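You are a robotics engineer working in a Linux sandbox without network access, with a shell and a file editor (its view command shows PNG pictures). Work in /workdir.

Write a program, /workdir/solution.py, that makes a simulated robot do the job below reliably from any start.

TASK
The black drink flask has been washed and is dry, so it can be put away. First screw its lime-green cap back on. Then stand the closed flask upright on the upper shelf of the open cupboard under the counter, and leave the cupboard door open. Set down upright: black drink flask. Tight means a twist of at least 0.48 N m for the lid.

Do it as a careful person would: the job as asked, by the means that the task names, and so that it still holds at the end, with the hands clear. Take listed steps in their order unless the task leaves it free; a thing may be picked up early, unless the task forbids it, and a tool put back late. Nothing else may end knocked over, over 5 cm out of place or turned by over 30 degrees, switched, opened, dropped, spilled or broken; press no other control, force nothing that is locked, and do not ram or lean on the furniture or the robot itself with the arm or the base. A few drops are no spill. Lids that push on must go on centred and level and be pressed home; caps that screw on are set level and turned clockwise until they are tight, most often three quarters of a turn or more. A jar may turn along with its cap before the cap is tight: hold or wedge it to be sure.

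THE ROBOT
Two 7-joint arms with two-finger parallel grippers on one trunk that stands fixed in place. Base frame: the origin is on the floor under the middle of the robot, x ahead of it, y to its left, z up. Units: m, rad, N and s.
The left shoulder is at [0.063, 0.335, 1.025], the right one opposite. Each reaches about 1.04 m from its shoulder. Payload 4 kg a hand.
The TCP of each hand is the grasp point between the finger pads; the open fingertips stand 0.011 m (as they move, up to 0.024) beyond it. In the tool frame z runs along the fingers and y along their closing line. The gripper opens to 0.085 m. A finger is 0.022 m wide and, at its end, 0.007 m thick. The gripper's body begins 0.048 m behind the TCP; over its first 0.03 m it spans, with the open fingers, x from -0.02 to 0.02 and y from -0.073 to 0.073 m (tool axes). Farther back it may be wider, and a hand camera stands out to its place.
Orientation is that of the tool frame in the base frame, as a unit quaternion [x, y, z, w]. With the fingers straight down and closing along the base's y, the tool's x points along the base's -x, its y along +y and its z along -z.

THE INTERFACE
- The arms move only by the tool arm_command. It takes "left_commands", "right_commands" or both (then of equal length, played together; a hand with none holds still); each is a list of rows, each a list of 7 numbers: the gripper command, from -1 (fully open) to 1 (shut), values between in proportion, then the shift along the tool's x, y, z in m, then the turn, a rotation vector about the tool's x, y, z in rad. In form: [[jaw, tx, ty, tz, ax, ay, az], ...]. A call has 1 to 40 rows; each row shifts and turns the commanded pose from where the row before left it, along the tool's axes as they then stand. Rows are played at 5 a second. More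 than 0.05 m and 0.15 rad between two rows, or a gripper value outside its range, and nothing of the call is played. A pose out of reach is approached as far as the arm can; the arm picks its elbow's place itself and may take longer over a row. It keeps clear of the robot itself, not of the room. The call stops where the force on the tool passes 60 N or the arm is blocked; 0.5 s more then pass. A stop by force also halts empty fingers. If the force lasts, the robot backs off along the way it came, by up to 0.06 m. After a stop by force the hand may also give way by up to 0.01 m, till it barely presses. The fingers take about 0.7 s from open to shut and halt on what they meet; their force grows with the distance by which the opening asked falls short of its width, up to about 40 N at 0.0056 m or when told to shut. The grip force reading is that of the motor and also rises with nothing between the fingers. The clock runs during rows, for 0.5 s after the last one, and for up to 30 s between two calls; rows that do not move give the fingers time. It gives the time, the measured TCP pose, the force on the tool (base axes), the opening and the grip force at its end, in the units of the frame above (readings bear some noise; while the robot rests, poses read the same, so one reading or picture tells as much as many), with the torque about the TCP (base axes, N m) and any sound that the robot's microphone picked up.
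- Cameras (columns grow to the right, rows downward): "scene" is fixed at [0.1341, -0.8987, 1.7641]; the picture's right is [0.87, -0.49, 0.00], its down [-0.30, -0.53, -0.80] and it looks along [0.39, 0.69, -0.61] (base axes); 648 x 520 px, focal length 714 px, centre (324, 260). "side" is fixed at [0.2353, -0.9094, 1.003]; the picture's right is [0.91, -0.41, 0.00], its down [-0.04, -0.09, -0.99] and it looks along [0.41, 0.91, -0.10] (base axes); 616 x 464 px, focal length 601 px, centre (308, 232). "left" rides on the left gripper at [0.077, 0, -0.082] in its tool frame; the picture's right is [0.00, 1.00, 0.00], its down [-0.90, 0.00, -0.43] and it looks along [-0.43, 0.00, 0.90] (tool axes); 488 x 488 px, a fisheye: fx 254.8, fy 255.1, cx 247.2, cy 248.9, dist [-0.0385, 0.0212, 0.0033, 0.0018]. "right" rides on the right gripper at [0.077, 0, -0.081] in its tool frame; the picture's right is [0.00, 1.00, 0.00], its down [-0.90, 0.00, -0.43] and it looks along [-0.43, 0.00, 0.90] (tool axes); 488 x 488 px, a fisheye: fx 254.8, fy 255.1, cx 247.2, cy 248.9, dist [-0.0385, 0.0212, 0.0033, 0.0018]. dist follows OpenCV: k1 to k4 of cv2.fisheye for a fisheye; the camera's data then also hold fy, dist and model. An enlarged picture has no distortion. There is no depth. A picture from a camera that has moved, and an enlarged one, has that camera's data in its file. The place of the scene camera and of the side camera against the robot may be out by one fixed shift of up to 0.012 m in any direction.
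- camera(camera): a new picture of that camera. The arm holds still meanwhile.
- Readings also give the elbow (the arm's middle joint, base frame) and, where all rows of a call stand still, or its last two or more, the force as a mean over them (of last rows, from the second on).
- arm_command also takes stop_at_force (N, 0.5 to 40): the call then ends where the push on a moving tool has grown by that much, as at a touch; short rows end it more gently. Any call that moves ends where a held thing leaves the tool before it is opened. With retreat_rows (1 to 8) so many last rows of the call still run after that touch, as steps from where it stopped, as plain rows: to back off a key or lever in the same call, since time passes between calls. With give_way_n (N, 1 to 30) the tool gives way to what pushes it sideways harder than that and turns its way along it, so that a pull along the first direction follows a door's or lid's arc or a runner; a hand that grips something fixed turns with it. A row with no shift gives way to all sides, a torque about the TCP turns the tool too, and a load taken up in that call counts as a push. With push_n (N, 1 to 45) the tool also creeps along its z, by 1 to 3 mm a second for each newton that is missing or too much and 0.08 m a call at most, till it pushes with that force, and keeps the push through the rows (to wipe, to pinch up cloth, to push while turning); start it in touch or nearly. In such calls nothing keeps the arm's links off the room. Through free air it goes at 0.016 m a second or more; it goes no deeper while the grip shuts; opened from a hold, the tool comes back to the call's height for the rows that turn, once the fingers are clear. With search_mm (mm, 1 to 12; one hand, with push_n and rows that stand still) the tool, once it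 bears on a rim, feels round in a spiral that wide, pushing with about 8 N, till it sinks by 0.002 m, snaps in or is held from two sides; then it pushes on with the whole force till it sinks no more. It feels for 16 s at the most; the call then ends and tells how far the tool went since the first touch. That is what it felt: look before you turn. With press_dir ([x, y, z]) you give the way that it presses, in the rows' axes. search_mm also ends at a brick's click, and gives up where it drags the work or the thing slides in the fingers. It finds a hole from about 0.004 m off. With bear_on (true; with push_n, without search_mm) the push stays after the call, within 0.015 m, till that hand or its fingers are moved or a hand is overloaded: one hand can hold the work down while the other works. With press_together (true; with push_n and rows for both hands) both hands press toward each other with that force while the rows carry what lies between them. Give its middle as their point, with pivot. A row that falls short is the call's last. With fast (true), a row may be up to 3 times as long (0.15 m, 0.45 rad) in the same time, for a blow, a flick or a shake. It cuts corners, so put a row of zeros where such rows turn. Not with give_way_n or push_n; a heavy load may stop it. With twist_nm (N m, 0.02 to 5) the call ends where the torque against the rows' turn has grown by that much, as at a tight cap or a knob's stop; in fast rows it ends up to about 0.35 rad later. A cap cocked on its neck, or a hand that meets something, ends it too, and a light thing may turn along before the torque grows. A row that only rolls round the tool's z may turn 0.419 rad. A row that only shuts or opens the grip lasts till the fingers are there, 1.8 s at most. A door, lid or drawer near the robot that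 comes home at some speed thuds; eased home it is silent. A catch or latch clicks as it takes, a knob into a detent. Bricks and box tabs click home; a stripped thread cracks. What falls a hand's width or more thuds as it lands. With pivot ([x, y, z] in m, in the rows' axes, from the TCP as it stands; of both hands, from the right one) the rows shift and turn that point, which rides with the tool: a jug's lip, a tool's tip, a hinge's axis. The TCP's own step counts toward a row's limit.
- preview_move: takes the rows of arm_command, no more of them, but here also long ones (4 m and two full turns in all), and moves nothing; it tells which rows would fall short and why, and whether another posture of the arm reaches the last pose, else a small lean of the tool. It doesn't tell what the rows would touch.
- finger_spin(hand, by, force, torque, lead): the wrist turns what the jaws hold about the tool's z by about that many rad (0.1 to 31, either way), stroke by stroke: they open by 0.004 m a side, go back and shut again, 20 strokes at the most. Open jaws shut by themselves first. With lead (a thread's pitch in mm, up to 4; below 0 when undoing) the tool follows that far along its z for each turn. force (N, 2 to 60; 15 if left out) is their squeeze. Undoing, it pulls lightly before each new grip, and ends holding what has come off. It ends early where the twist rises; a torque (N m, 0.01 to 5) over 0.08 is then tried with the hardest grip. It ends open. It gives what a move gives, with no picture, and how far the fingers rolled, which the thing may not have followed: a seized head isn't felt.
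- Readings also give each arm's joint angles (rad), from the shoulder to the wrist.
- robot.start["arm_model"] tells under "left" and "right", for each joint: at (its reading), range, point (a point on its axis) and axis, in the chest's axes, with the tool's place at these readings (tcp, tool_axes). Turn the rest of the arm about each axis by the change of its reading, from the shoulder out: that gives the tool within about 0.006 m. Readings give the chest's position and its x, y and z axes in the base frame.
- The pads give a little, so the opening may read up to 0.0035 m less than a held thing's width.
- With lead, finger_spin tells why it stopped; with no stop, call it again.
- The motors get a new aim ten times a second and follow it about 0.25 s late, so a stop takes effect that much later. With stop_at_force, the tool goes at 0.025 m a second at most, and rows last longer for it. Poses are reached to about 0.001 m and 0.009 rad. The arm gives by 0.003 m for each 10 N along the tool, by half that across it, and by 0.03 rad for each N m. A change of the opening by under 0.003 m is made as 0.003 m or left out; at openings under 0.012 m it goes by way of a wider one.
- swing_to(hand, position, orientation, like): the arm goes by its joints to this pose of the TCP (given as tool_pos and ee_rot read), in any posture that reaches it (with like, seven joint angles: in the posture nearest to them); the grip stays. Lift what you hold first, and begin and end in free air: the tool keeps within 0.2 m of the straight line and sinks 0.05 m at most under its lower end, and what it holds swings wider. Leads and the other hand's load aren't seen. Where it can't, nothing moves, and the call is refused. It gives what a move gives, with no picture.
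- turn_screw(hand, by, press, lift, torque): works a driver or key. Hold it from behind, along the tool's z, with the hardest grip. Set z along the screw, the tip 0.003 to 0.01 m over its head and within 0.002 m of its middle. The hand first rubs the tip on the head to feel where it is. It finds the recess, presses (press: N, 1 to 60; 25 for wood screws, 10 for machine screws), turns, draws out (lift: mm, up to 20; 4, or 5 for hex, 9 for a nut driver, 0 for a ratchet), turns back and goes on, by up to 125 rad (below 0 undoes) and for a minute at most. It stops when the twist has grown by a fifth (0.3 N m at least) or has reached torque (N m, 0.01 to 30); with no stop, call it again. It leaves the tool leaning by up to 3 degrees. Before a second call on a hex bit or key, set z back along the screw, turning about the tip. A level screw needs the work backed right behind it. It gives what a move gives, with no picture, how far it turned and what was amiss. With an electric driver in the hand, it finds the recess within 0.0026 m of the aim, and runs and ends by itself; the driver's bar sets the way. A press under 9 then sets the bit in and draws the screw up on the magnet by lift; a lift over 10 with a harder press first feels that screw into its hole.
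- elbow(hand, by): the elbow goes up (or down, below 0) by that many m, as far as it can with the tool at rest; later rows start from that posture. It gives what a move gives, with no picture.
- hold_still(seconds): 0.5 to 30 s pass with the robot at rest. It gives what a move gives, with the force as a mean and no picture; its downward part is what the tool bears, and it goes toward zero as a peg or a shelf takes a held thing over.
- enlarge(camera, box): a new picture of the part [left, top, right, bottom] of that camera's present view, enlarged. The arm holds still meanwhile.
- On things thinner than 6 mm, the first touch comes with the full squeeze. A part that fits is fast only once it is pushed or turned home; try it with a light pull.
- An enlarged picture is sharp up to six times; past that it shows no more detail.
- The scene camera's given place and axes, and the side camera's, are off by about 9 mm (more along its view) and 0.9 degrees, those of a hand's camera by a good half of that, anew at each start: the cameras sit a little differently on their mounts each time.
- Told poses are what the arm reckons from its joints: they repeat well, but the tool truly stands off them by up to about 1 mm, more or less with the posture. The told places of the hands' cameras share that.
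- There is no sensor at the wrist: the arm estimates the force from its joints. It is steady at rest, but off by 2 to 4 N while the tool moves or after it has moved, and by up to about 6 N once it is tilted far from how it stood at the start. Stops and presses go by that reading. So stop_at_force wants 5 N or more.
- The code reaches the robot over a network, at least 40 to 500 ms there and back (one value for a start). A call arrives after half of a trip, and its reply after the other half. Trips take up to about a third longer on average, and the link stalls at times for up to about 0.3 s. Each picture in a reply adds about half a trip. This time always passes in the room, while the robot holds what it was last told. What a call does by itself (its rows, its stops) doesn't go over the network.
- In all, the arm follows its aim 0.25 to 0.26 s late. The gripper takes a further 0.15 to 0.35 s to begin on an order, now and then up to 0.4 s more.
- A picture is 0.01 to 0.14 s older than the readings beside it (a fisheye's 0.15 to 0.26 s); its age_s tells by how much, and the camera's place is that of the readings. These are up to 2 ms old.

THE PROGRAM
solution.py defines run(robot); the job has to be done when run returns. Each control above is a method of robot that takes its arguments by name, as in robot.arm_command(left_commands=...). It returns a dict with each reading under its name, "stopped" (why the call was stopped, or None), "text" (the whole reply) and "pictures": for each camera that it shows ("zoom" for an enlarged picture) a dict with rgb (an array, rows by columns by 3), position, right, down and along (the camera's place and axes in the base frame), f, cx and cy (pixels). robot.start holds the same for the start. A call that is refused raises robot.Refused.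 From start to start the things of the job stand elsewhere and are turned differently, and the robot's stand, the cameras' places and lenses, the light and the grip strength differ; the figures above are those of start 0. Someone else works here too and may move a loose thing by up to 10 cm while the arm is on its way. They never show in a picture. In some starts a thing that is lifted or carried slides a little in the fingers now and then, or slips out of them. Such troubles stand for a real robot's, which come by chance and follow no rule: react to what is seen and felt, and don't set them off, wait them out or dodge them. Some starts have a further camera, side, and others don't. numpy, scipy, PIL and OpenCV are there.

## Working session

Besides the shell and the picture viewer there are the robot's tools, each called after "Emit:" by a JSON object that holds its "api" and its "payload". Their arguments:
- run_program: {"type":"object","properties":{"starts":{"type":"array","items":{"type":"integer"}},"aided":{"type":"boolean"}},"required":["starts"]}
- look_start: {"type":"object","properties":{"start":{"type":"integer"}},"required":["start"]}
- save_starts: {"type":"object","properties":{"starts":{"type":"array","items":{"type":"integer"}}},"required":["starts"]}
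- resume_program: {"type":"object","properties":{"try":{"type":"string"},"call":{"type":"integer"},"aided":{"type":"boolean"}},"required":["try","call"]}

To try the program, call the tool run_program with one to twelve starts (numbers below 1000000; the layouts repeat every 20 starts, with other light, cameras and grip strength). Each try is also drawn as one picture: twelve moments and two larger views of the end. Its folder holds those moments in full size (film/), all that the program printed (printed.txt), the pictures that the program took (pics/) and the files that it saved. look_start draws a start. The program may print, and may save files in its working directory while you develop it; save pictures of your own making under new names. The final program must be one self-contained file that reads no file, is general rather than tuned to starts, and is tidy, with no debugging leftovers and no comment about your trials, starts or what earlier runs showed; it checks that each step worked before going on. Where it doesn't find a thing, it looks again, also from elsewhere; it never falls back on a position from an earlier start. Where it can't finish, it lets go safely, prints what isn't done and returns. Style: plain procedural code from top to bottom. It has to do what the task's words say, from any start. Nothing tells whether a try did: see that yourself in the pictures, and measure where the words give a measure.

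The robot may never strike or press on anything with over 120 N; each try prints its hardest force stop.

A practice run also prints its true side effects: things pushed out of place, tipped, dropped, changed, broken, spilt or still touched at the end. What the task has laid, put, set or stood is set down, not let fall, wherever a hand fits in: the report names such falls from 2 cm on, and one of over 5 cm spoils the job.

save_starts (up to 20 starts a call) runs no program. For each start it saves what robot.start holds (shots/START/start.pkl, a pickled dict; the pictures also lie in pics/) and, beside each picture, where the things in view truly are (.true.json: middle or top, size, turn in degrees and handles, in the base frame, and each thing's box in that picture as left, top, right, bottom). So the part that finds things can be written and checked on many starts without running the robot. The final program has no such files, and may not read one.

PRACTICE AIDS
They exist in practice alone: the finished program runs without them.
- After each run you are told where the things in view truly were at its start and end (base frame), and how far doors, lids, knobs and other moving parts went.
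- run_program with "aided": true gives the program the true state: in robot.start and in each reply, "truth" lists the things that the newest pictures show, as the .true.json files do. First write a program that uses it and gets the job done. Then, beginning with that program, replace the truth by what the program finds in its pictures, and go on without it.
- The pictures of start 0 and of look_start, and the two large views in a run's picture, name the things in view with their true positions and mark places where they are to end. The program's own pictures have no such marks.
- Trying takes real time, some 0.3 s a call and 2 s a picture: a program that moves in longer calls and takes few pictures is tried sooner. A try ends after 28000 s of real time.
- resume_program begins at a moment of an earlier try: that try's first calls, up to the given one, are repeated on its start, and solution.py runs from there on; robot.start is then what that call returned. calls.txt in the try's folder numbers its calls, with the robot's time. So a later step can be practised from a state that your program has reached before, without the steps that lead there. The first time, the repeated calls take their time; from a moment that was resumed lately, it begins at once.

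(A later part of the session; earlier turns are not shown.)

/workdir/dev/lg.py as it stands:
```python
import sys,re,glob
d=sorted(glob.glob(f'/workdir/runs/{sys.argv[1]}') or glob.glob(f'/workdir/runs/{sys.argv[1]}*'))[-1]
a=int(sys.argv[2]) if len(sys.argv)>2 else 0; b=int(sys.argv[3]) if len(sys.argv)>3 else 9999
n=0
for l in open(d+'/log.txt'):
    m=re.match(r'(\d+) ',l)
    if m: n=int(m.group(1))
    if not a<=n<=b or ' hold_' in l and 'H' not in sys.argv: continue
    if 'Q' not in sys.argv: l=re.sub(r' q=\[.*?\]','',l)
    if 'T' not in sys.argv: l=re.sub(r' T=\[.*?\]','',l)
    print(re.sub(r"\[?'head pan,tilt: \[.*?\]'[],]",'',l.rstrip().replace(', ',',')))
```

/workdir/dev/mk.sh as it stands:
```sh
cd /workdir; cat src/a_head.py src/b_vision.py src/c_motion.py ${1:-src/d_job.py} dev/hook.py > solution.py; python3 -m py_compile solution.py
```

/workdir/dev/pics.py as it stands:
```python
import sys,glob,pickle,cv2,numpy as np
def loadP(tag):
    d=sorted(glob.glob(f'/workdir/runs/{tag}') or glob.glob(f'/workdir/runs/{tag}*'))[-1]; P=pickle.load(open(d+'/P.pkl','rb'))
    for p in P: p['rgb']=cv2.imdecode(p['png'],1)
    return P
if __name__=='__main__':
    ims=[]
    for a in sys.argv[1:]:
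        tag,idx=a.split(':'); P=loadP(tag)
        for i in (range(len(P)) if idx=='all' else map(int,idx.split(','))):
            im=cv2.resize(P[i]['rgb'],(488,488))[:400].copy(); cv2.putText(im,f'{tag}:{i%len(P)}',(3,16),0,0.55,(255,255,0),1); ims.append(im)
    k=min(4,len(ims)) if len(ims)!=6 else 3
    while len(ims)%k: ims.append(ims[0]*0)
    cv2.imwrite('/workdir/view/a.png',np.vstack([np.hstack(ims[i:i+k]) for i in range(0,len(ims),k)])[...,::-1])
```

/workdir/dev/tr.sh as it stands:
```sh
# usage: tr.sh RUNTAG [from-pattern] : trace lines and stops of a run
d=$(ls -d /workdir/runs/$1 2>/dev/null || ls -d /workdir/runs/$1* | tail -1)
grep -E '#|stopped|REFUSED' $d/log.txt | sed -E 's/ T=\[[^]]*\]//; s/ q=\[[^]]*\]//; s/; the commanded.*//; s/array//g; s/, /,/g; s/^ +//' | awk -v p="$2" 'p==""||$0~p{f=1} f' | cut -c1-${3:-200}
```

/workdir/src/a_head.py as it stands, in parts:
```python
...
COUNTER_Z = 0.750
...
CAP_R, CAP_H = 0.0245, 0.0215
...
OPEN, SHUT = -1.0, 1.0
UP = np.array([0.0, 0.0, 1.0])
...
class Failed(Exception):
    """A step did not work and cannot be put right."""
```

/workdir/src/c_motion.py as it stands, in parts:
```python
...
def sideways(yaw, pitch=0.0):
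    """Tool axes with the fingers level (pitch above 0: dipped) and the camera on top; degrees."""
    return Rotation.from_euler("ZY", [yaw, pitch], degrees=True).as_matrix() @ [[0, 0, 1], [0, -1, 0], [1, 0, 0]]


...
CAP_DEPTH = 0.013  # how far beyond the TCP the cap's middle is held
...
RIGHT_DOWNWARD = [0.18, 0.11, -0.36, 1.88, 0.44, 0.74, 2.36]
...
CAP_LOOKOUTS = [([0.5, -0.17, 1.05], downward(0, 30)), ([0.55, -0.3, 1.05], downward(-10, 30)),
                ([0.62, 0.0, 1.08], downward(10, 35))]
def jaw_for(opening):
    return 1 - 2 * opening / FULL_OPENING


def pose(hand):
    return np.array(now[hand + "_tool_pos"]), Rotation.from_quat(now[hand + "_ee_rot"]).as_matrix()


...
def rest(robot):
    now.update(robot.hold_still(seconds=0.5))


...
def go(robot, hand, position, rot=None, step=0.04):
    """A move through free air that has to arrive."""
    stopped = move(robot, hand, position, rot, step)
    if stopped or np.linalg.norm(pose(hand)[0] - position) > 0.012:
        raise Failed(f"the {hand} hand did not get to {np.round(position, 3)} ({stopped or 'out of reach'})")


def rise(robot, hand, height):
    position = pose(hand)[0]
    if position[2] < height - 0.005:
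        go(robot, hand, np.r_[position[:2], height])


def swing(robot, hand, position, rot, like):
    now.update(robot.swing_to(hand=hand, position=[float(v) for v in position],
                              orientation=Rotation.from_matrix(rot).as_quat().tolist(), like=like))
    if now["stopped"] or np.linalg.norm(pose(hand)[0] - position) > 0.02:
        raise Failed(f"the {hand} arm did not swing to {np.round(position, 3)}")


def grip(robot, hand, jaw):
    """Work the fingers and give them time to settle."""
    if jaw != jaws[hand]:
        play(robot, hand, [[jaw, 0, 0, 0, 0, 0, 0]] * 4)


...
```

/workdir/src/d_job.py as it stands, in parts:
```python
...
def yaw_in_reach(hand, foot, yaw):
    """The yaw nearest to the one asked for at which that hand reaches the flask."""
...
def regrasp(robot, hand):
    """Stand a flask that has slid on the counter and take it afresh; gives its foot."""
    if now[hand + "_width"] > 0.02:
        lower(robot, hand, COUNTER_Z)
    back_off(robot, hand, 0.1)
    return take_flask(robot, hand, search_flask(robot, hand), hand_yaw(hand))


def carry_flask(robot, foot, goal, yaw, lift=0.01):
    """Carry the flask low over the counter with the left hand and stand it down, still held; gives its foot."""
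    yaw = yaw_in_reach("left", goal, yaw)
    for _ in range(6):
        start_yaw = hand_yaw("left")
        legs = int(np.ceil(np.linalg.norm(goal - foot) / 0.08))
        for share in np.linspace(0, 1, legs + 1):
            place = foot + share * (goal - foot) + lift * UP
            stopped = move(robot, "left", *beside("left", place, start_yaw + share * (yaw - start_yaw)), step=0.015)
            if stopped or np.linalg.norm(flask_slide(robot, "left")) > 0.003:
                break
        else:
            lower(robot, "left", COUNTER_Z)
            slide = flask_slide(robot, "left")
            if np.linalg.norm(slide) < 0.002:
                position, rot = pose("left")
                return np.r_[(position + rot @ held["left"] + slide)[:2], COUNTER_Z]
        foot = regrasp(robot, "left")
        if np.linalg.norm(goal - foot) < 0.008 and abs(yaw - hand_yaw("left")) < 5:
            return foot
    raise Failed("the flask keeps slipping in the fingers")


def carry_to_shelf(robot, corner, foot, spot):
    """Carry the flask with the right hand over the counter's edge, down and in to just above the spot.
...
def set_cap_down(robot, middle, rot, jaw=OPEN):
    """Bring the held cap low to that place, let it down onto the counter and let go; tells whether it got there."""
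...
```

```bash
cd /workdir && sed -i "s/    print(l.rstrip().replace(', ',','))/    print(re.sub(r\"\\\\[?'head pan,tilt: \\\\[.*?\\\\]'[],]\",'',l.rstrip().replace(', ',',')))/" dev/lg.py; python3 dev/lg.py 019_start4 26 62 Q | cut -c1-220
```

```text
26 arm_c l t=185.7 p=[0.6798,0.184,0.8995] w=0.0851 g=0.0 F=[-0.6,0.5,0.5] q=[-0.42,1.34,-0.26,1.4,1.61,-1.5,-0.41]  
28 camera left pic8
   # take left 2 [0.6867,0.1631,0.75]
29 arm_c l t=189.8 p=[0.6878,0.1597,0.9001] w=0.0851 g=0.1 F=[0.1,1.1,0.9] q=[-0.38,1.34,-0.28,1.4,1.58,-1.46,-0.4]  
31 camera left pic9
   # take left 3 [0.6869,0.1634,0.75]
32 arm_c l t=194.2 p=[0.6877,0.1603,0.9001] w=0.0651 g=24.2 F=[0.4,1.3,0.6] q=[-0.38,1.34,-0.28,1.4,1.58,-1.46,-0.4]  
34 camera left pic10
35 arm_c r t=199.3 p=[0.6546,0.0194,1.0507] w=0.0851 g=0.0 F=[-0.4,0.1,-2.6] q=[0.4,0.57,-0.38,1.28,0.6,0.82,2.44]  
36 arm_c r t=201.8 p=[0.6542,0.0186,0.8729] w=0.0851 g=0.0 F=[-1.9,-0.7,-2.1] q=[0.55,0.75,-0.1,1.55,0.81,0.36,2.11]  
38 camera right pic11
   # cap [0.6637,0.0244,0.7611] [-0.0,-0.0,1.0]
39 arm_c r t=206.4 p=[0.6557,0.0229,0.8029] w=0.0851 g=0.1 F=[-2.1,0.3,-3.2] q=[0.66,0.87,0.07,1.58,0.89,0.19,1.95]  
41 camera right pic12
   # cap [0.6637,0.0246,0.7614] [-0.0,0.0,1.0]
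42 arm_c r t=210.5 p=[0.6573,0.0229,0.7742] w=0.0851 g=0.0 F=[-2.1,0.0,-2.0] q=[0.71,0.92,0.16,1.58,0.9,0.12,1.89]  
44 camera right pic13
   # cap [0.6634,0.0247,0.7614] [0.0,0.0,1.0]
45 arm_c r t=215.3 p=[0.6572,0.0224,0.7743] w=0.0493 g=23.5 F=[-2.2,0.4,-2.8] q=[0.71,0.92,0.15,1.58,0.91,0.11,1.9]  
46 arm_c r t=217.2 p=[0.657,0.0226,0.7859] w=0.0493 g=23.9 F=[-1.3,0.5,-3.1] q=[0.69,0.9,0.12,1.58,0.91,0.14,1.91]  
   # ! posture upside down
47 arm_c r t=219.7 p=[0.7095,-0.0805,0.8115] w=0.0493 g=23.1 F=[-0.1,1.3,-1.9] q=[0.46,0.86,0.02,1.56,0.88,0.23,1.98]  
48 arm_c r t=223.9 p=[0.7102,-0.0811,0.8116] w=0.0493 g=23.1 F=[-0.5,0.0,-2.3] q=[0.7,0.88,0.43,1.58,-0.6,0.18,0.16]  
49 arm_c r t=226.0 p=[0.7076,-0.0806,0.799] w=0.0493 g=23.8 F=[-1.0,0.6,-2.6] q=[0.62,0.95,0.17,1.83,-0.49,-0.56,0.06]  
50 arm_c r t=228.2 p=[0.7083,-0.081,0.7819] w=0.0493 g=23.6 F=[-2.3,1.3,-0.5] q=[0.61,0.99,0.16,1.82,-0.48,-0.6,0.04] {'stop_at_force': 7} 
51 arm_c r t=230.4 p=[0.7078,-0.0817,0.7809] w=0.057 g=0.0 F=[-1.9,1.2,-2.0] q=[0.61,0.99,0.16,1.82,-0.48,-0.6,0.04]  
52 arm_c r t=233.2 p=[0.7151,-0.0802,0.7892] w=0.057 g=0.0 F=[0.8,0.9,-1.5] q=[0.58,1.03,0.43,1.12,-0.41,0.81,-0.04]  
53 arm_c r t=235.9 p=[0.7152,-0.0803,0.7891] w=0.0493 g=23.9 F=[0.3,0.9,-1.4] q=[0.58,1.03,0.43,1.13,-0.41,0.81,-0.04]  
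54 arm_c r t=238.8 p=[0.7069,-0.0812,0.7974] w=0.0493 g=23.8 F=[-1.8,1.1,-3.8] q=[0.71,1.03,0.28,1.9,-0.36,-0.78,-0.16]  
55 arm_c r t=241.2 p=[0.7085,-0.0797,0.7865] w=0.0 g=17.9 F=[-0.6,0.3,-3.0] q=[0.7,1.06,0.28,1.88,-0.36,-0.8,-0.17] {'stop_at_force': 7} 'stopped in row 6 (right hand): the held thing left the tool; the commanded pose is
56 arm_c r t=244.0 p=[0.708,-0.0799,0.7856] w=0.0851 g=0.1 F=[-0.8,0.3,-3.9] q=[0.7,1.06,0.28,1.88,-0.36,-0.8,-0.17]  
57 arm_c r t=246.8 p=[0.7079,-0.0799,1.0507] w=0.0851 g=0.1 F=[-1.2,1.8,-3.6] q=[0.93,0.52,0.6,1.82,-0.52,-0.18,0.14]  
58 arm_c r t=249.4 p=[0.4997,-0.1703,1.0488] w=0.0851 g=0.0 F=[-1.2,1.6,-3.0] q=[1.33,0.04,0.74,2.48,-0.81,-0.55,0.48]  
59 swing r t=255.9 p=[0.5004,-0.1696,1.05] w=0.0851 g=0.1 F=[-0.5,-0.2,-1.9] q=[0.21,0.11,-0.33,1.88,0.43,0.74,2.35]  
60 arm_c r t=257.5 p=[0.4993,-0.1699,1.05] w=0.0851 g=0.2 F=[-0.5,-0.3,-2.1] q=[0.21,0.1,-0.33,1.88,0.43,0.74,2.35]  
62 camera right pic14
   # cap [0.6879,-0.0935,0.7607] [0.0,0.0,1.0] spot [0.6883,0.0465,0.75]
```

```bash
cd /workdir && sh dev/mk.sh
```

```text
(no output)
```

Emit:
{"api": "run_program", "payload": {"starts": [20,22,26,29,30,31,32,34,35,36,37,38]}}

```text
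start 20: the program ran to its end; ended at 248 s after 174 calls; force stops 0; side effects: none; picture: runs/020_start20/film.png
truly, at the start (base frame, m): black drink bottle middle [0.783, 0.076, 0.866], turned 146.0 degrees
truly, at the end (base frame, m): black drink bottle middle [0.742, -0.118, 0.56], turned 136.0 degrees; lid middle [0.742, -0.118, 0.669], turned 9.0 degrees; right counter cupboard door middle [0.423, -0.405, 0.434], turned to 105.0 degrees (shut 0.0, open 108.0); paper cup middle [0.839, 0.029, 0.5], turned -90.0 degrees; red-label pastry middle [0.895, -0.145, 0.762], turned -78.0 degrees; orange date cake pack middle [0.9, -0.24, 0.763], turned -10.0 degrees; mooncake middle [0.814, 0.198, 0.46], turned -90.0 degrees; mooncake middle [0.912, 0.0, 0.766], turned -82.0 degrees; hand brush middle [0.819, -0.107, 0.207], turned -90.0 degrees
truly, parts that move: right counter cupboard door turns from 0 (shut) to 108 (open) degrees: 105 at the start, 105 to 105 on the way, 105 at the end
Done: the cap is tight and the flask stands on the upper shelf.

start 22: the program ran to its end; ended at 274 s after 197 calls; force stops 0; side effects: none; picture: runs/020_start22/film.png
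truly, at the start (base frame, m): black drink bottle middle [0.7, 0.157, 0.866], turned -142.0 degrees
truly, at the end (base frame, m): black drink bottle middle [0.74, 0.017, 0.56], turned -136.0 degrees; top counter cupboard shelf top [0.939, 0.143, 0.444], turned -90.0 degrees; lid middle [0.74, 0.017, 0.669], turned 18.0 degrees; paper cup middle [0.839, -0.113, 0.5], turned -90.0 degrees; mooncake middle [0.814, 0.248, 0.46], turned -90.0 degrees; left counter cupboard door middle [0.651, 0.367, 0.434], turned to 0.0 degrees (shut 0.0, open 108.0); right counter cupboard door middle [0.423, -0.355, 0.434], turned to 105.0 degrees (shut 0.0, open 108.0); red-label pastry middle [0.895, -0.095, 0.762], turned -78.0 degrees; mooncake middle [0.912, 0.05, 0.766], turned -82.0 degrees; mooncake middle [0.904, 0.248, 0.46], turned -90.0 degrees
truly, parts that move: right counter cupboard door turns from 0 (shut) to 108 (open) degrees: 105 at the start, 105 to 105 on the way, 105 at the end; left counter cupboard door turns from 0 (shut) to 108 (open) degrees: 0 at the start, 0 to 0 on the way, 0 at the end
Done: the cap is tight and the flask stands on the upper shelf.

start 26: the program ran to its end; ended at 232 s after 148 calls; force stops 0; side effects: none; picture: runs/020_start26/film.png
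truly, at the start (base frame, m): black drink bottle middle [0.76, 0.007, 0.866], turned 52.0 degrees; top counter cupboard shelf top [0.939, 0.043, 0.444], turned -90.0 degrees
truly, at the end (base frame, m): black drink bottle middle [0.739, -0.129, 0.56], turned 47.0 degrees; top counter cupboard shelf top [0.939, 0.043, 0.444], turned -90.0 degrees; lid middle [0.739, -0.129, 0.669], turned 10.0 degrees; paper cup middle [0.839, -0.26, 0.5], turned -90.0 degrees; right counter cupboard door middle [0.423, -0.455, 0.434], turned to 105.0 degrees (shut 0.0, open 108.0); mooncake middle [0.814, 0.148, 0.46], turned -90.0 degrees; red-label pastry middle [0.895, -0.195, 0.762], turned -78.0 degrees; mooncake middle [0.912, -0.05, 0.766], turned -82.0 degrees; left counter cupboard door middle [0.651, 0.267, 0.434], turned to 0.0 degrees (shut 0.0, open 108.0); orange date cake pack middle [0.9, -0.29, 0.763], turned -10.0 degrees; hand brush middle [0.819, -0.157, 0.207], turned -90.0 degrees
truly, parts that move: right counter cupboard door turns from 0 (shut) to 108 (open) degrees: 105 at the start, 105 to 105 on the way, 105 at the end; left counter cupboard door turns from 0 (shut) to 108 (open) degrees: 0 at the start, 0 to 0 on the way, 0 at the end
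Done: the cap is tight and the flask stands on the upper shelf.

start 29: the program ran to its end; ended at 238 s after 151 calls; force stops 0; side effects: none; picture: runs/020_start29/film.png
truly, at the start (base frame, m): black drink bottle middle [0.662, 0.147, 0.866], turned -7.0 degrees; top counter cupboard shelf top [0.989, 0.043, 0.444], turned -90.0 degrees
truly, at the end (base frame, m): black drink bottle middle [0.792, -0.161, 0.56], turned -16.0 degrees; top counter cupboard shelf top [0.989, 0.043, 0.444], turned -90.0 degrees; lid middle [0.792, -0.161, 0.669], turned 6.0 degrees; right counter cupboard door middle [0.473, -0.455, 0.434], turned to 105.0 degrees (shut 0.0, open 108.0); paper cup middle [0.985, -0.157, 0.5], turned -90.0 degrees; red-label pastry middle [0.945, -0.195, 0.762], turned -78.0 degrees; mooncake middle [0.864, 0.148, 0.46], turned -90.0 degrees; orange date cake pack middle [0.95, -0.29, 0.763], turned -10.0 degrees; mooncake middle [0.962, -0.05, 0.766], turned -82.0 degrees; hand brush middle [0.869, -0.158, 0.207], turned -90.0 degrees
truly, parts that move: right counter cupboard door turns from 0 (shut) to 108 (open) degrees: 105 at the start, 105 to 105 on the way, 105 at the end
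Done: the cap is tight and the flask stands on the upper shelf.

start 30: the program ran to its end; ended at 301 s after 176 calls; force stops 0; side effects: none; picture: runs/020_start30/film.png
truly, at the start (base frame, m): black drink bottle middle [0.736, 0.217, 0.866], turned 23.0 degrees; top counter cupboard shelf top [0.939, 0.043, 0.444], turned -90.0 degrees
truly, at the end (base frame, m): black drink bottle middle [0.744, -0.13, 0.56], turned 17.0 degrees; top counter cupboard shelf top [0.939, 0.043, 0.444], turned -90.0 degrees; lid middle [0.744, -0.13, 0.669], turned 11.0 degrees; paper cup middle [0.839, -0.27, 0.5], turned -90.0 degrees; right counter cupboard door middle [0.423, -0.455, 0.434], turned to 105.0 degrees (shut 0.0, open 108.0); mooncake middle [0.814, 0.148, 0.46], turned -90.0 degrees; red-label pastry middle [0.895, -0.195, 0.762], turned -78.0 degrees; mooncake middle [0.912, -0.05, 0.766], turned -82.0 degrees; left counter cupboard door middle [0.651, 0.267, 0.434], turned to 0.0 degrees (shut 0.0, open 108.0); orange date cake pack middle [0.9, -0.29, 0.763], turned -10.0 degrees; hand brush middle [0.819, -0.157, 0.207], turned -90.0 degrees
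truly, parts that move: shop scale tare button slides from 0 (shut) to 2 (open) mm: -0 at the start, -0 to -0 on the way, -0 at the end; right counter cupboard door turns from 0 (shut) to 108 (open) degrees: 105 at the start, 105 to 105 on the way, 105 at the end; left counter cupboard door turns from 0 (shut) to 108 (open) degrees: 0 at the start, 0 to 0 on the way, 0 at the end
Done: the cap is tight and the flask stands on the upper shelf.

start 31: the program ran to its end; ended at 288 s after 173 calls; force stops 0; side effects: none; picture: runs/020_start31/film.png
truly, at the start (base frame, m): black drink bottle middle [0.779, 0.054, 0.866], turned 7.0 degrees
truly, at the end (base frame, m): black drink bottle middle [0.786, -0.113, 0.56], turned 6.0 degrees; top counter cupboard shelf top [0.989, 0.093, 0.444], turned -90.0 degrees; lid middle [0.786, -0.113, 0.669], turned 10.0 degrees; right counter cupboard door middle [0.473, -0.405, 0.434], turned to 105.0 degrees (shut 0.0, open 108.0); paper cup middle [0.978, -0.107, 0.5], turned -90.0 degrees; red-label pastry middle [0.945, -0.145, 0.762], turned -78.0 degrees; mooncake middle [0.864, 0.198, 0.46], turned -90.0 degrees; orange date cake pack middle [0.95, -0.24, 0.763], turned -10.0 degrees; mooncake middle [0.962, 0.0, 0.766], turned -82.0 degrees; hand brush middle [0.869, -0.108, 0.207], turned -90.0 degrees
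truly, parts that move: right counter cupboard door turns from 0 (shut) to 108 (open) degrees: 105 at the start, 105 to 105 on the way, 105 at the end
Done: the cap is tight and the flask stands on the upper shelf.

start 32: the program ran to its end; ended at 234 s after 154 calls; force stops 0; side effects: none; picture: runs/020_start32/film.png
truly, at the start (base frame, m): black drink bottle middle [0.675, 0.285, 0.866], turned 173.0 degrees
truly, at the end (base frame, m): black drink bottle middle [0.74, -0.118, 0.56], turned 165.0 degrees; top counter cupboard shelf top [0.939, 0.093, 0.444], turned -90.0 degrees; lid middle [0.74, -0.118, 0.669], turned 8.0 degrees; right counter cupboard door middle [0.423, -0.405, 0.434], turned to 105.0 degrees (shut 0.0, open 108.0); paper cup middle [0.839, -0.253, 0.5], turned -90.0 degrees; red-label pastry middle [0.895, -0.145, 0.762], turned -78.0 degrees; orange date cake pack middle [0.9, -0.24, 0.763], turned -10.0 degrees; mooncake middle [0.814, 0.198, 0.46], turned -90.0 degrees; mooncake middle [0.912, 0.0, 0.766], turned -82.0 degrees; hand brush middle [0.819, -0.107, 0.207], turned -90.0 degrees
truly, parts that move: right counter cupboard door turns from 0 (shut) to 108 (open) degrees: 105 at the start, 105 to 105 on the way, 105 at the end
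Done: the cap is tight and the flask stands on the upper shelf.

start 34: the program ran to its end; ended at 241 s after 157 calls; force stops 0; side effects: none; picture: runs/020_start34/film.png
truly, at the start (base frame, m): black drink bottle middle [0.855, 0.278, 0.866], turned -87.0 degrees
truly, at the end (base frame, m): black drink bottle middle [0.788, -0.04, 0.56], turned -86.0 degrees; top counter cupboard shelf top [0.989, 0.143, 0.444], turned -90.0 degrees; lid middle [0.788, -0.04, 0.669], turned 15.0 degrees; paper cup middle [0.889, -0.177, 0.5], turned -90.0 degrees; right counter cupboard door middle [0.473, -0.355, 0.434], turned to 105.0 degrees (shut 0.0, open 108.0); red-label pastry middle [0.945, -0.095, 0.762], turned -78.0 degrees; mooncake middle [0.864, 0.248, 0.46], turned -90.0 degrees; mooncake middle [0.962, 0.05, 0.766], turned -82.0 degrees; orange date cake pack middle [0.95, -0.19, 0.763], turned -10.0 degrees; left counter cupboard door middle [0.701, 0.367, 0.434], turned to 0.0 degrees (shut 0.0, open 108.0); hand brush middle [0.869, -0.057, 0.207], turned -90.0 degrees
truly, parts that move: shop scale tare button slides from 0 (shut) to 2 (open) mm: -0 at the start, -0 to -0 on the way, -0 at the end; right counter cupboard door turns from 0 (shut) to 108 (open) degrees: 105 at the start, 105 to 105 on the way, 105 at the end; left counter cupboard door turns from 0 (shut) to 108 (open) degrees: 0 at the start, 0 to 0 on the way, 0 at the end
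Done: the cap is tight and the flask stands on the upper shelf.

start 35: the program ran to its end; ended at 355 s after 260 calls; force stops 0; side effects: none; picture: runs/020_start35/film.png
truly, at the start (base frame, m): black drink bottle middle [0.816, 0.174, 0.866], turned 157.0 degrees
truly, at the end (base frame, m): black drink bottle middle [0.791, -0.289, 0.56], turned 146.0 degrees; top counter cupboard shelf top [0.989, 0.043, 0.444], turned -90.0 degrees; lid middle [0.791, -0.289, 0.669], turned -15.0 degrees; right counter cupboard door middle [0.473, -0.455, 0.434], turned to 105.0 degrees (shut 0.0, open 108.0); paper cup middle [0.824, -0.157, 0.5], turned -90.0 degrees; orange date cake pack middle [0.95, -0.29, 0.763], turned -10.0 degrees; red-label pastry middle [0.945, -0.195, 0.762], turned -78.0 degrees; yellow egg cake pack middle [0.95, -0.385, 0.763], turned -160.0 degrees
truly, parts that move: right counter cupboard door turns from 0 (shut) to 108 (open) degrees: 105 at the start, 105 to 105 on the way, 105 at the end
Done: the cap is tight and the flask stands on the upper shelf.

start 36: the program ran to its end; ended at 273 s after 150 calls; force stops 0; side effects: none; picture: runs/020_start36/film.png
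truly, at the start (base frame, m): black drink bottle middle [0.743, 0.213, 0.866], turned -108.0 degrees
truly, at the end (base frame, m): black drink bottle middle [0.739, -0.227, 0.56], turned -105.0 degrees; top counter cupboard shelf top [0.939, -0.007, 0.444], turned -90.0 degrees; lid middle [0.739, -0.227, 0.669], turned 6.0 degrees; paper cup middle [0.839, -0.152, 0.5], turned -90.0 degrees; right counter cupboard door middle [0.423, -0.505, 0.434], turned to 105.0 degrees (shut 0.0, open 108.0); red-label pastry middle [0.895, -0.245, 0.762], turned -78.0 degrees; orange date cake pack middle [0.9, -0.34, 0.763], turned -10.0 degrees; mooncake middle [0.814, 0.098, 0.46], turned -90.0 degrees; hand brush middle [0.819, -0.207, 0.207], turned -90.0 degrees; mooncake middle [0.912, -0.1, 0.766], turned -82.0 degrees
truly, parts that move: shop scale tare button slides from 0 (shut) to 2 (open) mm: -0 at the start, -0 to -0 on the way, -0 at the end; green print button slides from 0 (shut) to 3 (open) mm: -0 at the start, -0 to -0 on the way, -0 at the end; right counter cupboard door turns from 0 (shut) to 108 (open) degrees: 105 at the start, 105 to 105 on the way, 105 at the end
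Done: the cap is tight and the flask stands on the upper shelf.

start 37: the program ran to its end; ended at 224 s after 151 calls; force stops 0; side effects: none; picture: runs/020_start37/film.png
truly, at the start (base frame, m): black drink bottle middle [0.702, 0.2, 0.866], turned -87.0 degrees
truly, at the end (base frame, m): black drink bottle middle [0.738, -0.118, 0.56], turned -103.0 degrees; top counter cupboard shelf top [0.939, 0.093, 0.444], turned -90.0 degrees; lid middle [0.738, -0.118, 0.67], turned 1.0 degrees; right counter cupboard door middle [0.423, -0.405, 0.434], turned to 105.0 degrees (shut 0.0, open 108.0); red-label pastry middle [0.895, -0.145, 0.762], turned -78.0 degrees; paper cup middle [0.949, -0.107, 0.5], turned -90.0 degrees; orange date cake pack middle [0.9, -0.24, 0.763], turned -10.0 degrees; mooncake middle [0.814, 0.198, 0.46], turned -90.0 degrees; mooncake middle [0.912, 0.0, 0.766], turned -82.0 degrees; hand brush middle [0.819, -0.107, 0.207], turned -90.0 degrees
truly, parts that move: right counter cupboard door turns from 0 (shut) to 108 (open) degrees: 105 at the start, 105 to 105 on the way, 105 at the end
Done: the cap is tight and the flask stands on the upper shelf.

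start 38: the program ran to its end; ended at 258 s after 173 calls; force stops 0; side effects: none; picture: runs/020_start38/film.png
truly, at the start (base frame, m): black drink bottle middle [0.772, 0.231, 0.866], turned 113.0 degrees
truly, at the end (base frame, m): black drink bottle middle [0.739, -0.196, 0.56], turned 93.0 degrees; top counter cupboard shelf top [0.939, 0.043, 0.444], turned -90.0 degrees; lid middle [0.739, -0.196, 0.67], turned -9.0 degrees; right counter cupboard door middle [0.423, -0.455, 0.434], turned to 105.0 degrees (shut 0.0, open 108.0); paper cup middle [0.839, -0.072, 0.5], turned -90.0 degrees; red-label pastry middle [0.895, -0.195, 0.762], turned -78.0 degrees; orange date cake pack middle [0.9, -0.29, 0.763], turned -10.0 degrees; hand brush middle [0.819, -0.157, 0.207], turned -90.0 degrees
truly, parts that move: shop scale tare button slides from 0 (shut) to 2 (open) mm: -0 at the start, -0 to -0 on the way, -0 at the end; green print button slides from 0 (shut) to 3 (open) mm: -0 at the start, -0 to -0 on the way, -0 at the end; right counter cupboard door turns from 0 (shut) to 108 (open) degrees: 105 at the start, 105 to 105 on the way, 105 at the end
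Done: the cap is tight and the flask stands on the upper shelf.
```

```bash
cd /workdir; python3 dev/ev.py 020
```

```text
020_start20 | 83/p25:slide l[-1,3,-4] | spin4.311 | spin0.017 || Done: the cap is tight and the flask stands on the upper shelf.
020_start22 | 77/p23:slide l[-1,2,-1] | 80/p24:slide l[-1,3,-1] | spin4.311 | spin0.017 | 153/p44:slide r[3,0,-11] | 153/p44:! going back0 None | 191/p56:slide r[1,1,-2] || Done: the cap is tight and the flask stands on the upper shelf.
020_start26 | 53/p16:cap [4.6,11.6,-0.01,0.01] | 59/p18:cap [4.3,12.3,-0.01,0.01] | 64/p20:cap [4.4,12.4,-0.01,0.01] | spin4.311 | spin0.017 || Done: the cap is tight and the flask stands on the upper shelf.
020_start29 | spin4.328 | spin0.017 || Done: the cap is tight and the flask stands on the upper shelf.
020_start30 | 36/p11:slide l[-3,0,-10] | spin4.311 | spin0.017 || Done: the cap is tight and the flask stands on the upper shelf.
020_start31 | 33/p10:slide l[-1,0,-11] | spin4.311 | spin0.017 | 153/p44:slide r[0,1,-4] | 157/p45:slide r[-3,2,-11] | 161/p46:slide r[-2,1,-11] | 164/p47:slide r[-2,1,-11] | 167/p48:slide r[-3,1,-17] || Done: the cap is tight and the flask stands on the upper shelf.
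020_start32 | spin4.311 | spin0.017 || Done: the cap is tight and the flask stands on the upper shelf.
020_start34 | spin4.311 | spin0.017 || Done: the cap is tight and the flask stands on the upper shelf.
020_start35 | 33/p10:slide l[1,0,-10] | 62/p19:slide l[-2,7,-11] | 120/p36:slide l[-2,-3,-10] | 143/p43:slide l[1,-4,-11] | 166/p50:slide l[3,-7,-12] | spin4.328 | spin0.017 || Done: the cap is tight and the flask stands on the upper shelf.
020_start36 | spin4.328 | spin0.017 || Done: the cap is tight and the flask stands on the upper shelf.
020_start37 | spin4.328 | spin0.017 || Done: the cap is tight and the flask stands on the upper shelf.
020_start38 | 33/p10:slide l[0,0,-11] | spin4.311 | spin0.017 | 157/p45:slide r[-3,2,-4] | 161/p46:slide r[-3,1,-4] | 164/p47:slide r[-3,1,-4] | 167/p48:slide r[-2,1,-4] || Done: the cap is tight and the flask stands on the upper shelf.
```

```bash
cd /workdir && sed -i 's/    yaw = yaw_in_reach("left", goal, yaw)\n    for _ in range(6):/X/' src/d_job.py && python3 - <<'EOF'
p='src/d_job.py'; s=open(p).read()
s=s.replace('''    yaw = yaw_in_reach("left", goal, yaw)
    for _ in range(6):''','''    yaw = yaw_in_reach("left", goal, yaw)
    for _ in range(12):''')
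open(p,'w').write(s)
EOF
grep -n -E ' (23[0-6])\.[0-9] s' runs/019_start4/calls.txt
cat > dev/r_lying.txt <<'EOF'
position, rot = pose("right")
middle = np.r_[(position + CAP_DEPTH * rot[:, 2])[:2], COUNTER_Z + CAP_R]
set_cap_down(robot, middle, sideways(YAW, 75), jaw_for(0.055))
rest(robot); rest(robot)
grip(robot, "right", OPEN)
rise(robot, "right", 1.05)
go(robot, "right", CAP_LOOKOUTS[0][0])
swing(robot, "right", *CAP_LOOKOUTS[0], RIGHT_DOWNWARD)
EOF
python3 dev/mkres.py 019_start4 "$(sed 's/YAW/70/' dev/r_lying.txt; cat dev/r_cap.txt)"
```

```text
139:139 230.4 s arm_command
140:140 233.2 s arm_command
141:141 235.9 s arm_commandTraceback (most recent call last):
  File "/workdir/dev/mkres.py", line 9, in <module>
    corner=re.search(r'# corner (\[.*\])',open(glob.glob(f'/workdir/runs/{tag}')[0]+'/log.txt').read()).group(1)
           ^^^^^^^^^^^^^^^^^^^^^^^^^^^^^^^^^^^^^^^^^^^^^^^^^^^^^^^^^^^^^^^^^^^^^^^^^^^^^^^^^^^^^^^^^^^^^^^^^^
AttributeError: 'NoneType' object has no attribute 'group'
```

```bash
cd /workdir && python3 dev/mkres.py 015_start4 "$(sed 's/YAW/70/' dev/r_lying.txt; cat dev/r_cap.txt)"
```

```text
(no output)
```

Emit:
{"api": "resume_program", "payload": {"try": "019_start4", "call": 141}}

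```text
start 4: the program ran to its end; ended at 473 s after 135 calls; force stops 0; side effects: flask is still touched; picture: runs/021_start4/film.png
truly, at the start (base frame, m): black drink bottle middle [0.665, 0.287, 0.866], turned 139.0 degrees
truly, at the end (base frame, m): black drink bottle middle [0.687, 0.051, 0.867], turned 125.0 degrees; lid middle [0.687, 0.052, 0.979], turned 82.0 degrees; mooncake middle [0.912, 0.0, 0.766], turned -82.0 degrees; mooncake middle [0.92, 0.15, 0.766], turned -65.0 degrees; red-label pastry middle [0.895, -0.145, 0.762], turned -78.0 degrees; mooncake middle [0.975, -0.03, 0.784], turned -90.0 degrees; clear display tub middle [0.993, 0.068, 0.787], turned -90.0 degrees; mooncake middle [1.001, -0.03, 0.784], turned -90.0 degrees; mooncake middle [1.027, -0.03, 0.784], turned -90.0 degrees; orange date cake pack middle [0.9, -0.24, 0.763], turned -10.0 degrees; blue-label pastry middle [0.925, 0.319, 0.766], turned -95.0 degrees; mooncake middle [1.053, -0.03, 0.784], turned -90.0 degrees; mooncake middle [1.05, 0.14, 0.766], turned -105.0 degrees; mooncake middle [1.079, -0.03, 0.784], turned -90.0 degrees; mooncake middle [1.105, -0.03, 0.784], turned -90.0 degrees
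```

```bash
cd /workdir && python3 dev/lg.py 021_start4 0 60 Q | grep -v -E 'camera|arm_c l|slide' | cut -c1-190
```

```text
3 arm_c r t=241.8 p=[0.7173,-0.0835,0.8033] w=0.0497 g=14.9 F=[-0.8,-0.1,-1.6] q=[0.25,1.06,-0.03,0.94,-0.23,1.0,1.06]  
4 arm_c r t=243.9 p=[0.7177,-0.0823,0.7894] w=0.0497 g=23.9 F=[-1.2,-0.8,3.7] q=[0.25,1.08,-0.03,0.94,-0.23,0.98,1.07] {'stop_at_force': 7} 
5 arm_c r t=246.5 p=[0.7176,-0.0823,0.7895] w=0.0556 g=0.0 F=[-0.1,-0.4,-0.3] q=[0.25,1.08,-0.03,0.94,-0.23,0.98,1.07]  
8 arm_c r t=251.6 p=[0.7176,-0.0823,0.7895] w=0.0851 g=0.1 F=[-0.1,-0.4,-0.3] q=[0.25,1.08,-0.03,0.94,-0.23,0.98,1.07]  
9 arm_c r t=254.4 p=[0.7172,-0.0821,1.0471] w=0.0851 g=0.1 F=[-0.3,0.3,-3.0] q=[0.26,0.99,-0.03,0.3,-0.19,1.7,0.9]  
10 arm_c r t=257.0 p=[0.5,-0.1709,1.0504] w=0.0851 g=0.1 F=[0.5,-0.5,-0.5] q=[0.16,0.28,-0.05,1.55,-0.23,1.18,1.09]  
11 swing r t=261.8 p=[0.5003,-0.1701,1.0502] w=0.0851 g=0.1 F=[0.6,0.9,-1.3] q=[0.22,0.1,-0.31,1.88,0.43,0.74,2.36]  
12 arm_c r t=263.4 p=[0.5003,-0.1702,1.0501] w=0.0851 g=0.1 F=[0.5,1.0,-1.3] q=[0.22,0.1,-0.31,1.88,0.43,0.74,2.36]  
   # cap [0.7136,-0.0813,0.7745] [0.3272,0.9449,-0.0] spot [0.6883,0.1087,0.75]
24 swing r t=287.6 p=[0.4999,-0.1698,1.0501] w=0.0851 g=0.1 F=[-1.1,0.1,-1.9] q=[-0.28,0.3,-0.83,1.63,0.3,1.06,-0.26]  
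25 arm_c r t=290.6 p=[0.7128,-0.0855,1.0507] w=0.0851 g=0.1 F=[-0.1,0.1,-0.8] q=[0.15,1.03,-0.86,0.32,0.56,1.7,0.79]  
26 arm_c r t=293.1 p=[0.7117,-0.0838,0.8885] w=0.0851 g=0.1 F=[0.1,-0.4,-1.2] q=[-0.01,1.09,-0.86,0.85,0.58,1.24,0.68]  
   # cap [0.7147,-0.078,0.7746] [0.342,0.9397,0.0]
29 arm_c r t=297.7 p=[0.7138,-0.0812,0.8189] w=0.0851 g=0.2 F=[-0.5,-0.9,-2.6] q=[-0.0,1.16,-0.81,0.91,0.6,1.1,0.65]  
   # cap [0.7157,-0.0784,0.7748] [0.3419,0.9397,0.0]
32 arm_c r t=302.0 p=[0.7143,-0.0819,0.7895] w=0.0851 g=0.0 F=[-0.2,-0.4,-1.3] q=[-0.01,1.2,-0.8,0.95,0.61,1.03,0.64]  
   # cap [0.7161,-0.0787,0.7751] [0.3387,0.9409,0.0]
35 arm_c r t=307.7 p=[0.7139,-0.0818,0.7897] w=0.0493 g=24.1 F=[0.2,-0.6,-1.5] q=[-0.01,1.19,-0.8,0.96,0.62,1.03,0.64]  
36 arm_c r t=309.5 p=[0.7147,-0.0815,0.8007] w=0.0493 g=24.2 F=[-0.2,-0.4,-1.8] q=[-0.02,1.19,-0.83,0.94,0.64,1.06,0.63]  
   # ! posture on its side
37 arm_c r t=312.3 p=[0.7121,-0.0893,0.7976] w=0.0493 g=23.6 F=[0.4,-1.7,-3.5] q=[-0.58,1.59,-1.29,1.4,0.59,0.4,1.09]  
38 arm_c r t=314.4 p=[0.7114,-0.0886,0.7811] w=0.0493 g=23.8 F=[-1.5,-1.9,1.4] q=[-0.58,1.63,-1.29,1.39,0.59,0.4,1.12] {'stop_at_force': 7} 
39 arm_c r t=316.9 p=[0.7114,-0.0886,0.7804] w=0.0851 g=0.0 F=[-0.3,-2.6,-1.6] q=[-0.57,1.62,-1.28,1.39,0.6,0.4,1.12]  
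40 arm_c r t=319.7 p=[0.7114,-0.089,1.05] w=0.0851 g=0.1 F=[-1.8,-1.6,-2.7] q=[-0.58,1.18,-1.45,1.32,0.44,0.67,0.85]  
41 arm_c r t=322.3 p=[0.4994,-0.1704,1.0485] w=0.0851 g=0.1 F=[1.1,-0.6,-2.1] q=[-1.14,1.06,-1.65,2.02,0.37,0.46,0.81]  
42 swing r t=328.6 p=[0.4995,-0.1703,1.05] w=0.0851 g=0.1 F=[0.2,0.9,-0.5] q=[0.15,0.11,-0.4,1.88,0.45,0.74,2.34]  
43 arm_c r t=330.1 p=[0.5004,-0.1699,1.0497] w=0.0851 g=0.1 F=[-0.2,1.1,-0.6] q=[0.15,0.11,-0.4,1.88,0.45,0.74,2.34]  
   # cap [0.7023,-0.0895,0.7607] [0.0,0.0,1.0] spot [0.6883,0.0505,0.75]
   # take left 0 [0.6838,0.0637,0.75]
```

```bash
cd /workdir && python3 dev/lg.py 020_start35 228 245 | cut -c1-120; sh dev/tr.sh 020_start35 | grep spot | tail -1
```

```text
228 arm_c r t=314.2 p=[0.6866,-0.2092,0.8716] w=0.0851 g=0.2 F=[-0.5,-2.5,-0.3]
230 camera right pic67
   # take right 2 [0.7068,-0.2176,0.75]
231 arm_c r t=317.0 p=[0.71,-0.219,0.8715] w=0.0851 g=0.1 F=[0.0,-1.8,-0.4]
233 camera right pic68
   # take right 3 [0.7068,-0.2172,0.75]
234 arm_c r t=320.5 p=[0.7097,-0.2188,0.8712] w=0.0671 g=33.1 F=[-1.7,-1.7,-0.5]
236 camera right pic69
237 arm_c r t=323.3 p=[0.7108,-0.217,0.8825] w=0.0671 g=33.3 F=[-1.8,-1.3,-2.0]
239 camera right pic70
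   # slide right [0.1296,0.2027,-0.0809]
240 arm_c r t=326.8 p=[0.5892,-0.2154,0.8823] w=0.0671 g=33.8 F=[-0.1,-2.1,-2.0]
242 camera right pic71
   # slide right [0.4826,0.2568,-0.2986]
243 arm_c r t=331.4 p=[0.5893,-0.2896,0.5745] w=0.0664 g=32.2 F=[-0.5,-1.1,-1.2]
245 camera right pic72
   # slide right [-0.6508,0.0539,-0.8315]
# spot [0.7921,-0.289,0.444]
```

```bash
cd /workdir && cat > dev/r_back.txt <<'EOF'
real = flask_slide
count = [0]
def fake(r, h):
    count[0] += 1
    s = real(r, h)
    return s - 0.03 * UP if count[0] == 4 else np.full(3, np.inf) if count[0] in (11, 12) else s
globals()["flask_slide"] = fake
spot = np.array([0.7921, -0.289, 0.444])
foot[2] = COUNTER_Z
for _ in range(6):
    if carry_to_shelf(robot, corner, foot, spot):
        break
    foot = regrasp(robot, "right")
raise Failed("test of letting go")
EOF
python3 dev/mkres.py 020_start35 "$(cat dev/r_back.txt)"
```

```text
(no output)
```

Emit:
{"api": "resume_program", "payload": {"try": "020_start35", "call": 234}}

```text
start 35: the program ran to its end; ended at 500 s after 138 calls; force stops 0; side effects: none; picture: runs/022_start35/film.png
truly, at the start (base frame, m): black drink bottle middle [0.816, 0.174, 0.866], turned 157.0 degrees
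truly, at the end (base frame, m): black drink bottle middle [0.792, -0.289, 0.56], turned 145.0 degrees; top counter cupboard shelf top [0.989, 0.043, 0.444], turned -90.0 degrees; lid middle [0.792, -0.289, 0.669], turned -16.0 degrees; paper cup middle [0.824, -0.157, 0.5], turned -90.0 degrees; orange date cake pack middle [0.95, -0.29, 0.763], turned -10.0 degrees; red-label pastry middle [0.945, -0.195, 0.762], turned -78.0 degrees; yellow egg cake pack middle [0.95, -0.385, 0.763], turned -160.0 degrees; right counter cupboard door middle [0.473, -0.455, 0.434], turned to 105.0 degrees (shut 0.0, open 108.0); mooncake middle [0.962, -0.05, 0.766], turned -82.0 degrees; hand brush middle [0.869, -0.158, 0.207], turned -90.0 degrees; mooncake middle [1.025, -0.08, 0.784], turned -90.0 degrees; mooncake middle [1.051, -0.08, 0.784], turned -90.0 degrees; crushed cake pack middle [1.1, -0.38, 0.757], turned -50.0 degrees; mooncake middle [0.864, 0.148, 0.46], turned -90.0 degrees
truly, parts that move: right counter cupboard door turns from 0 (shut) to 108 (open) degrees: 105 at the start, 105 to 105 on the way, 105 at the end
Not done test of letting go
```

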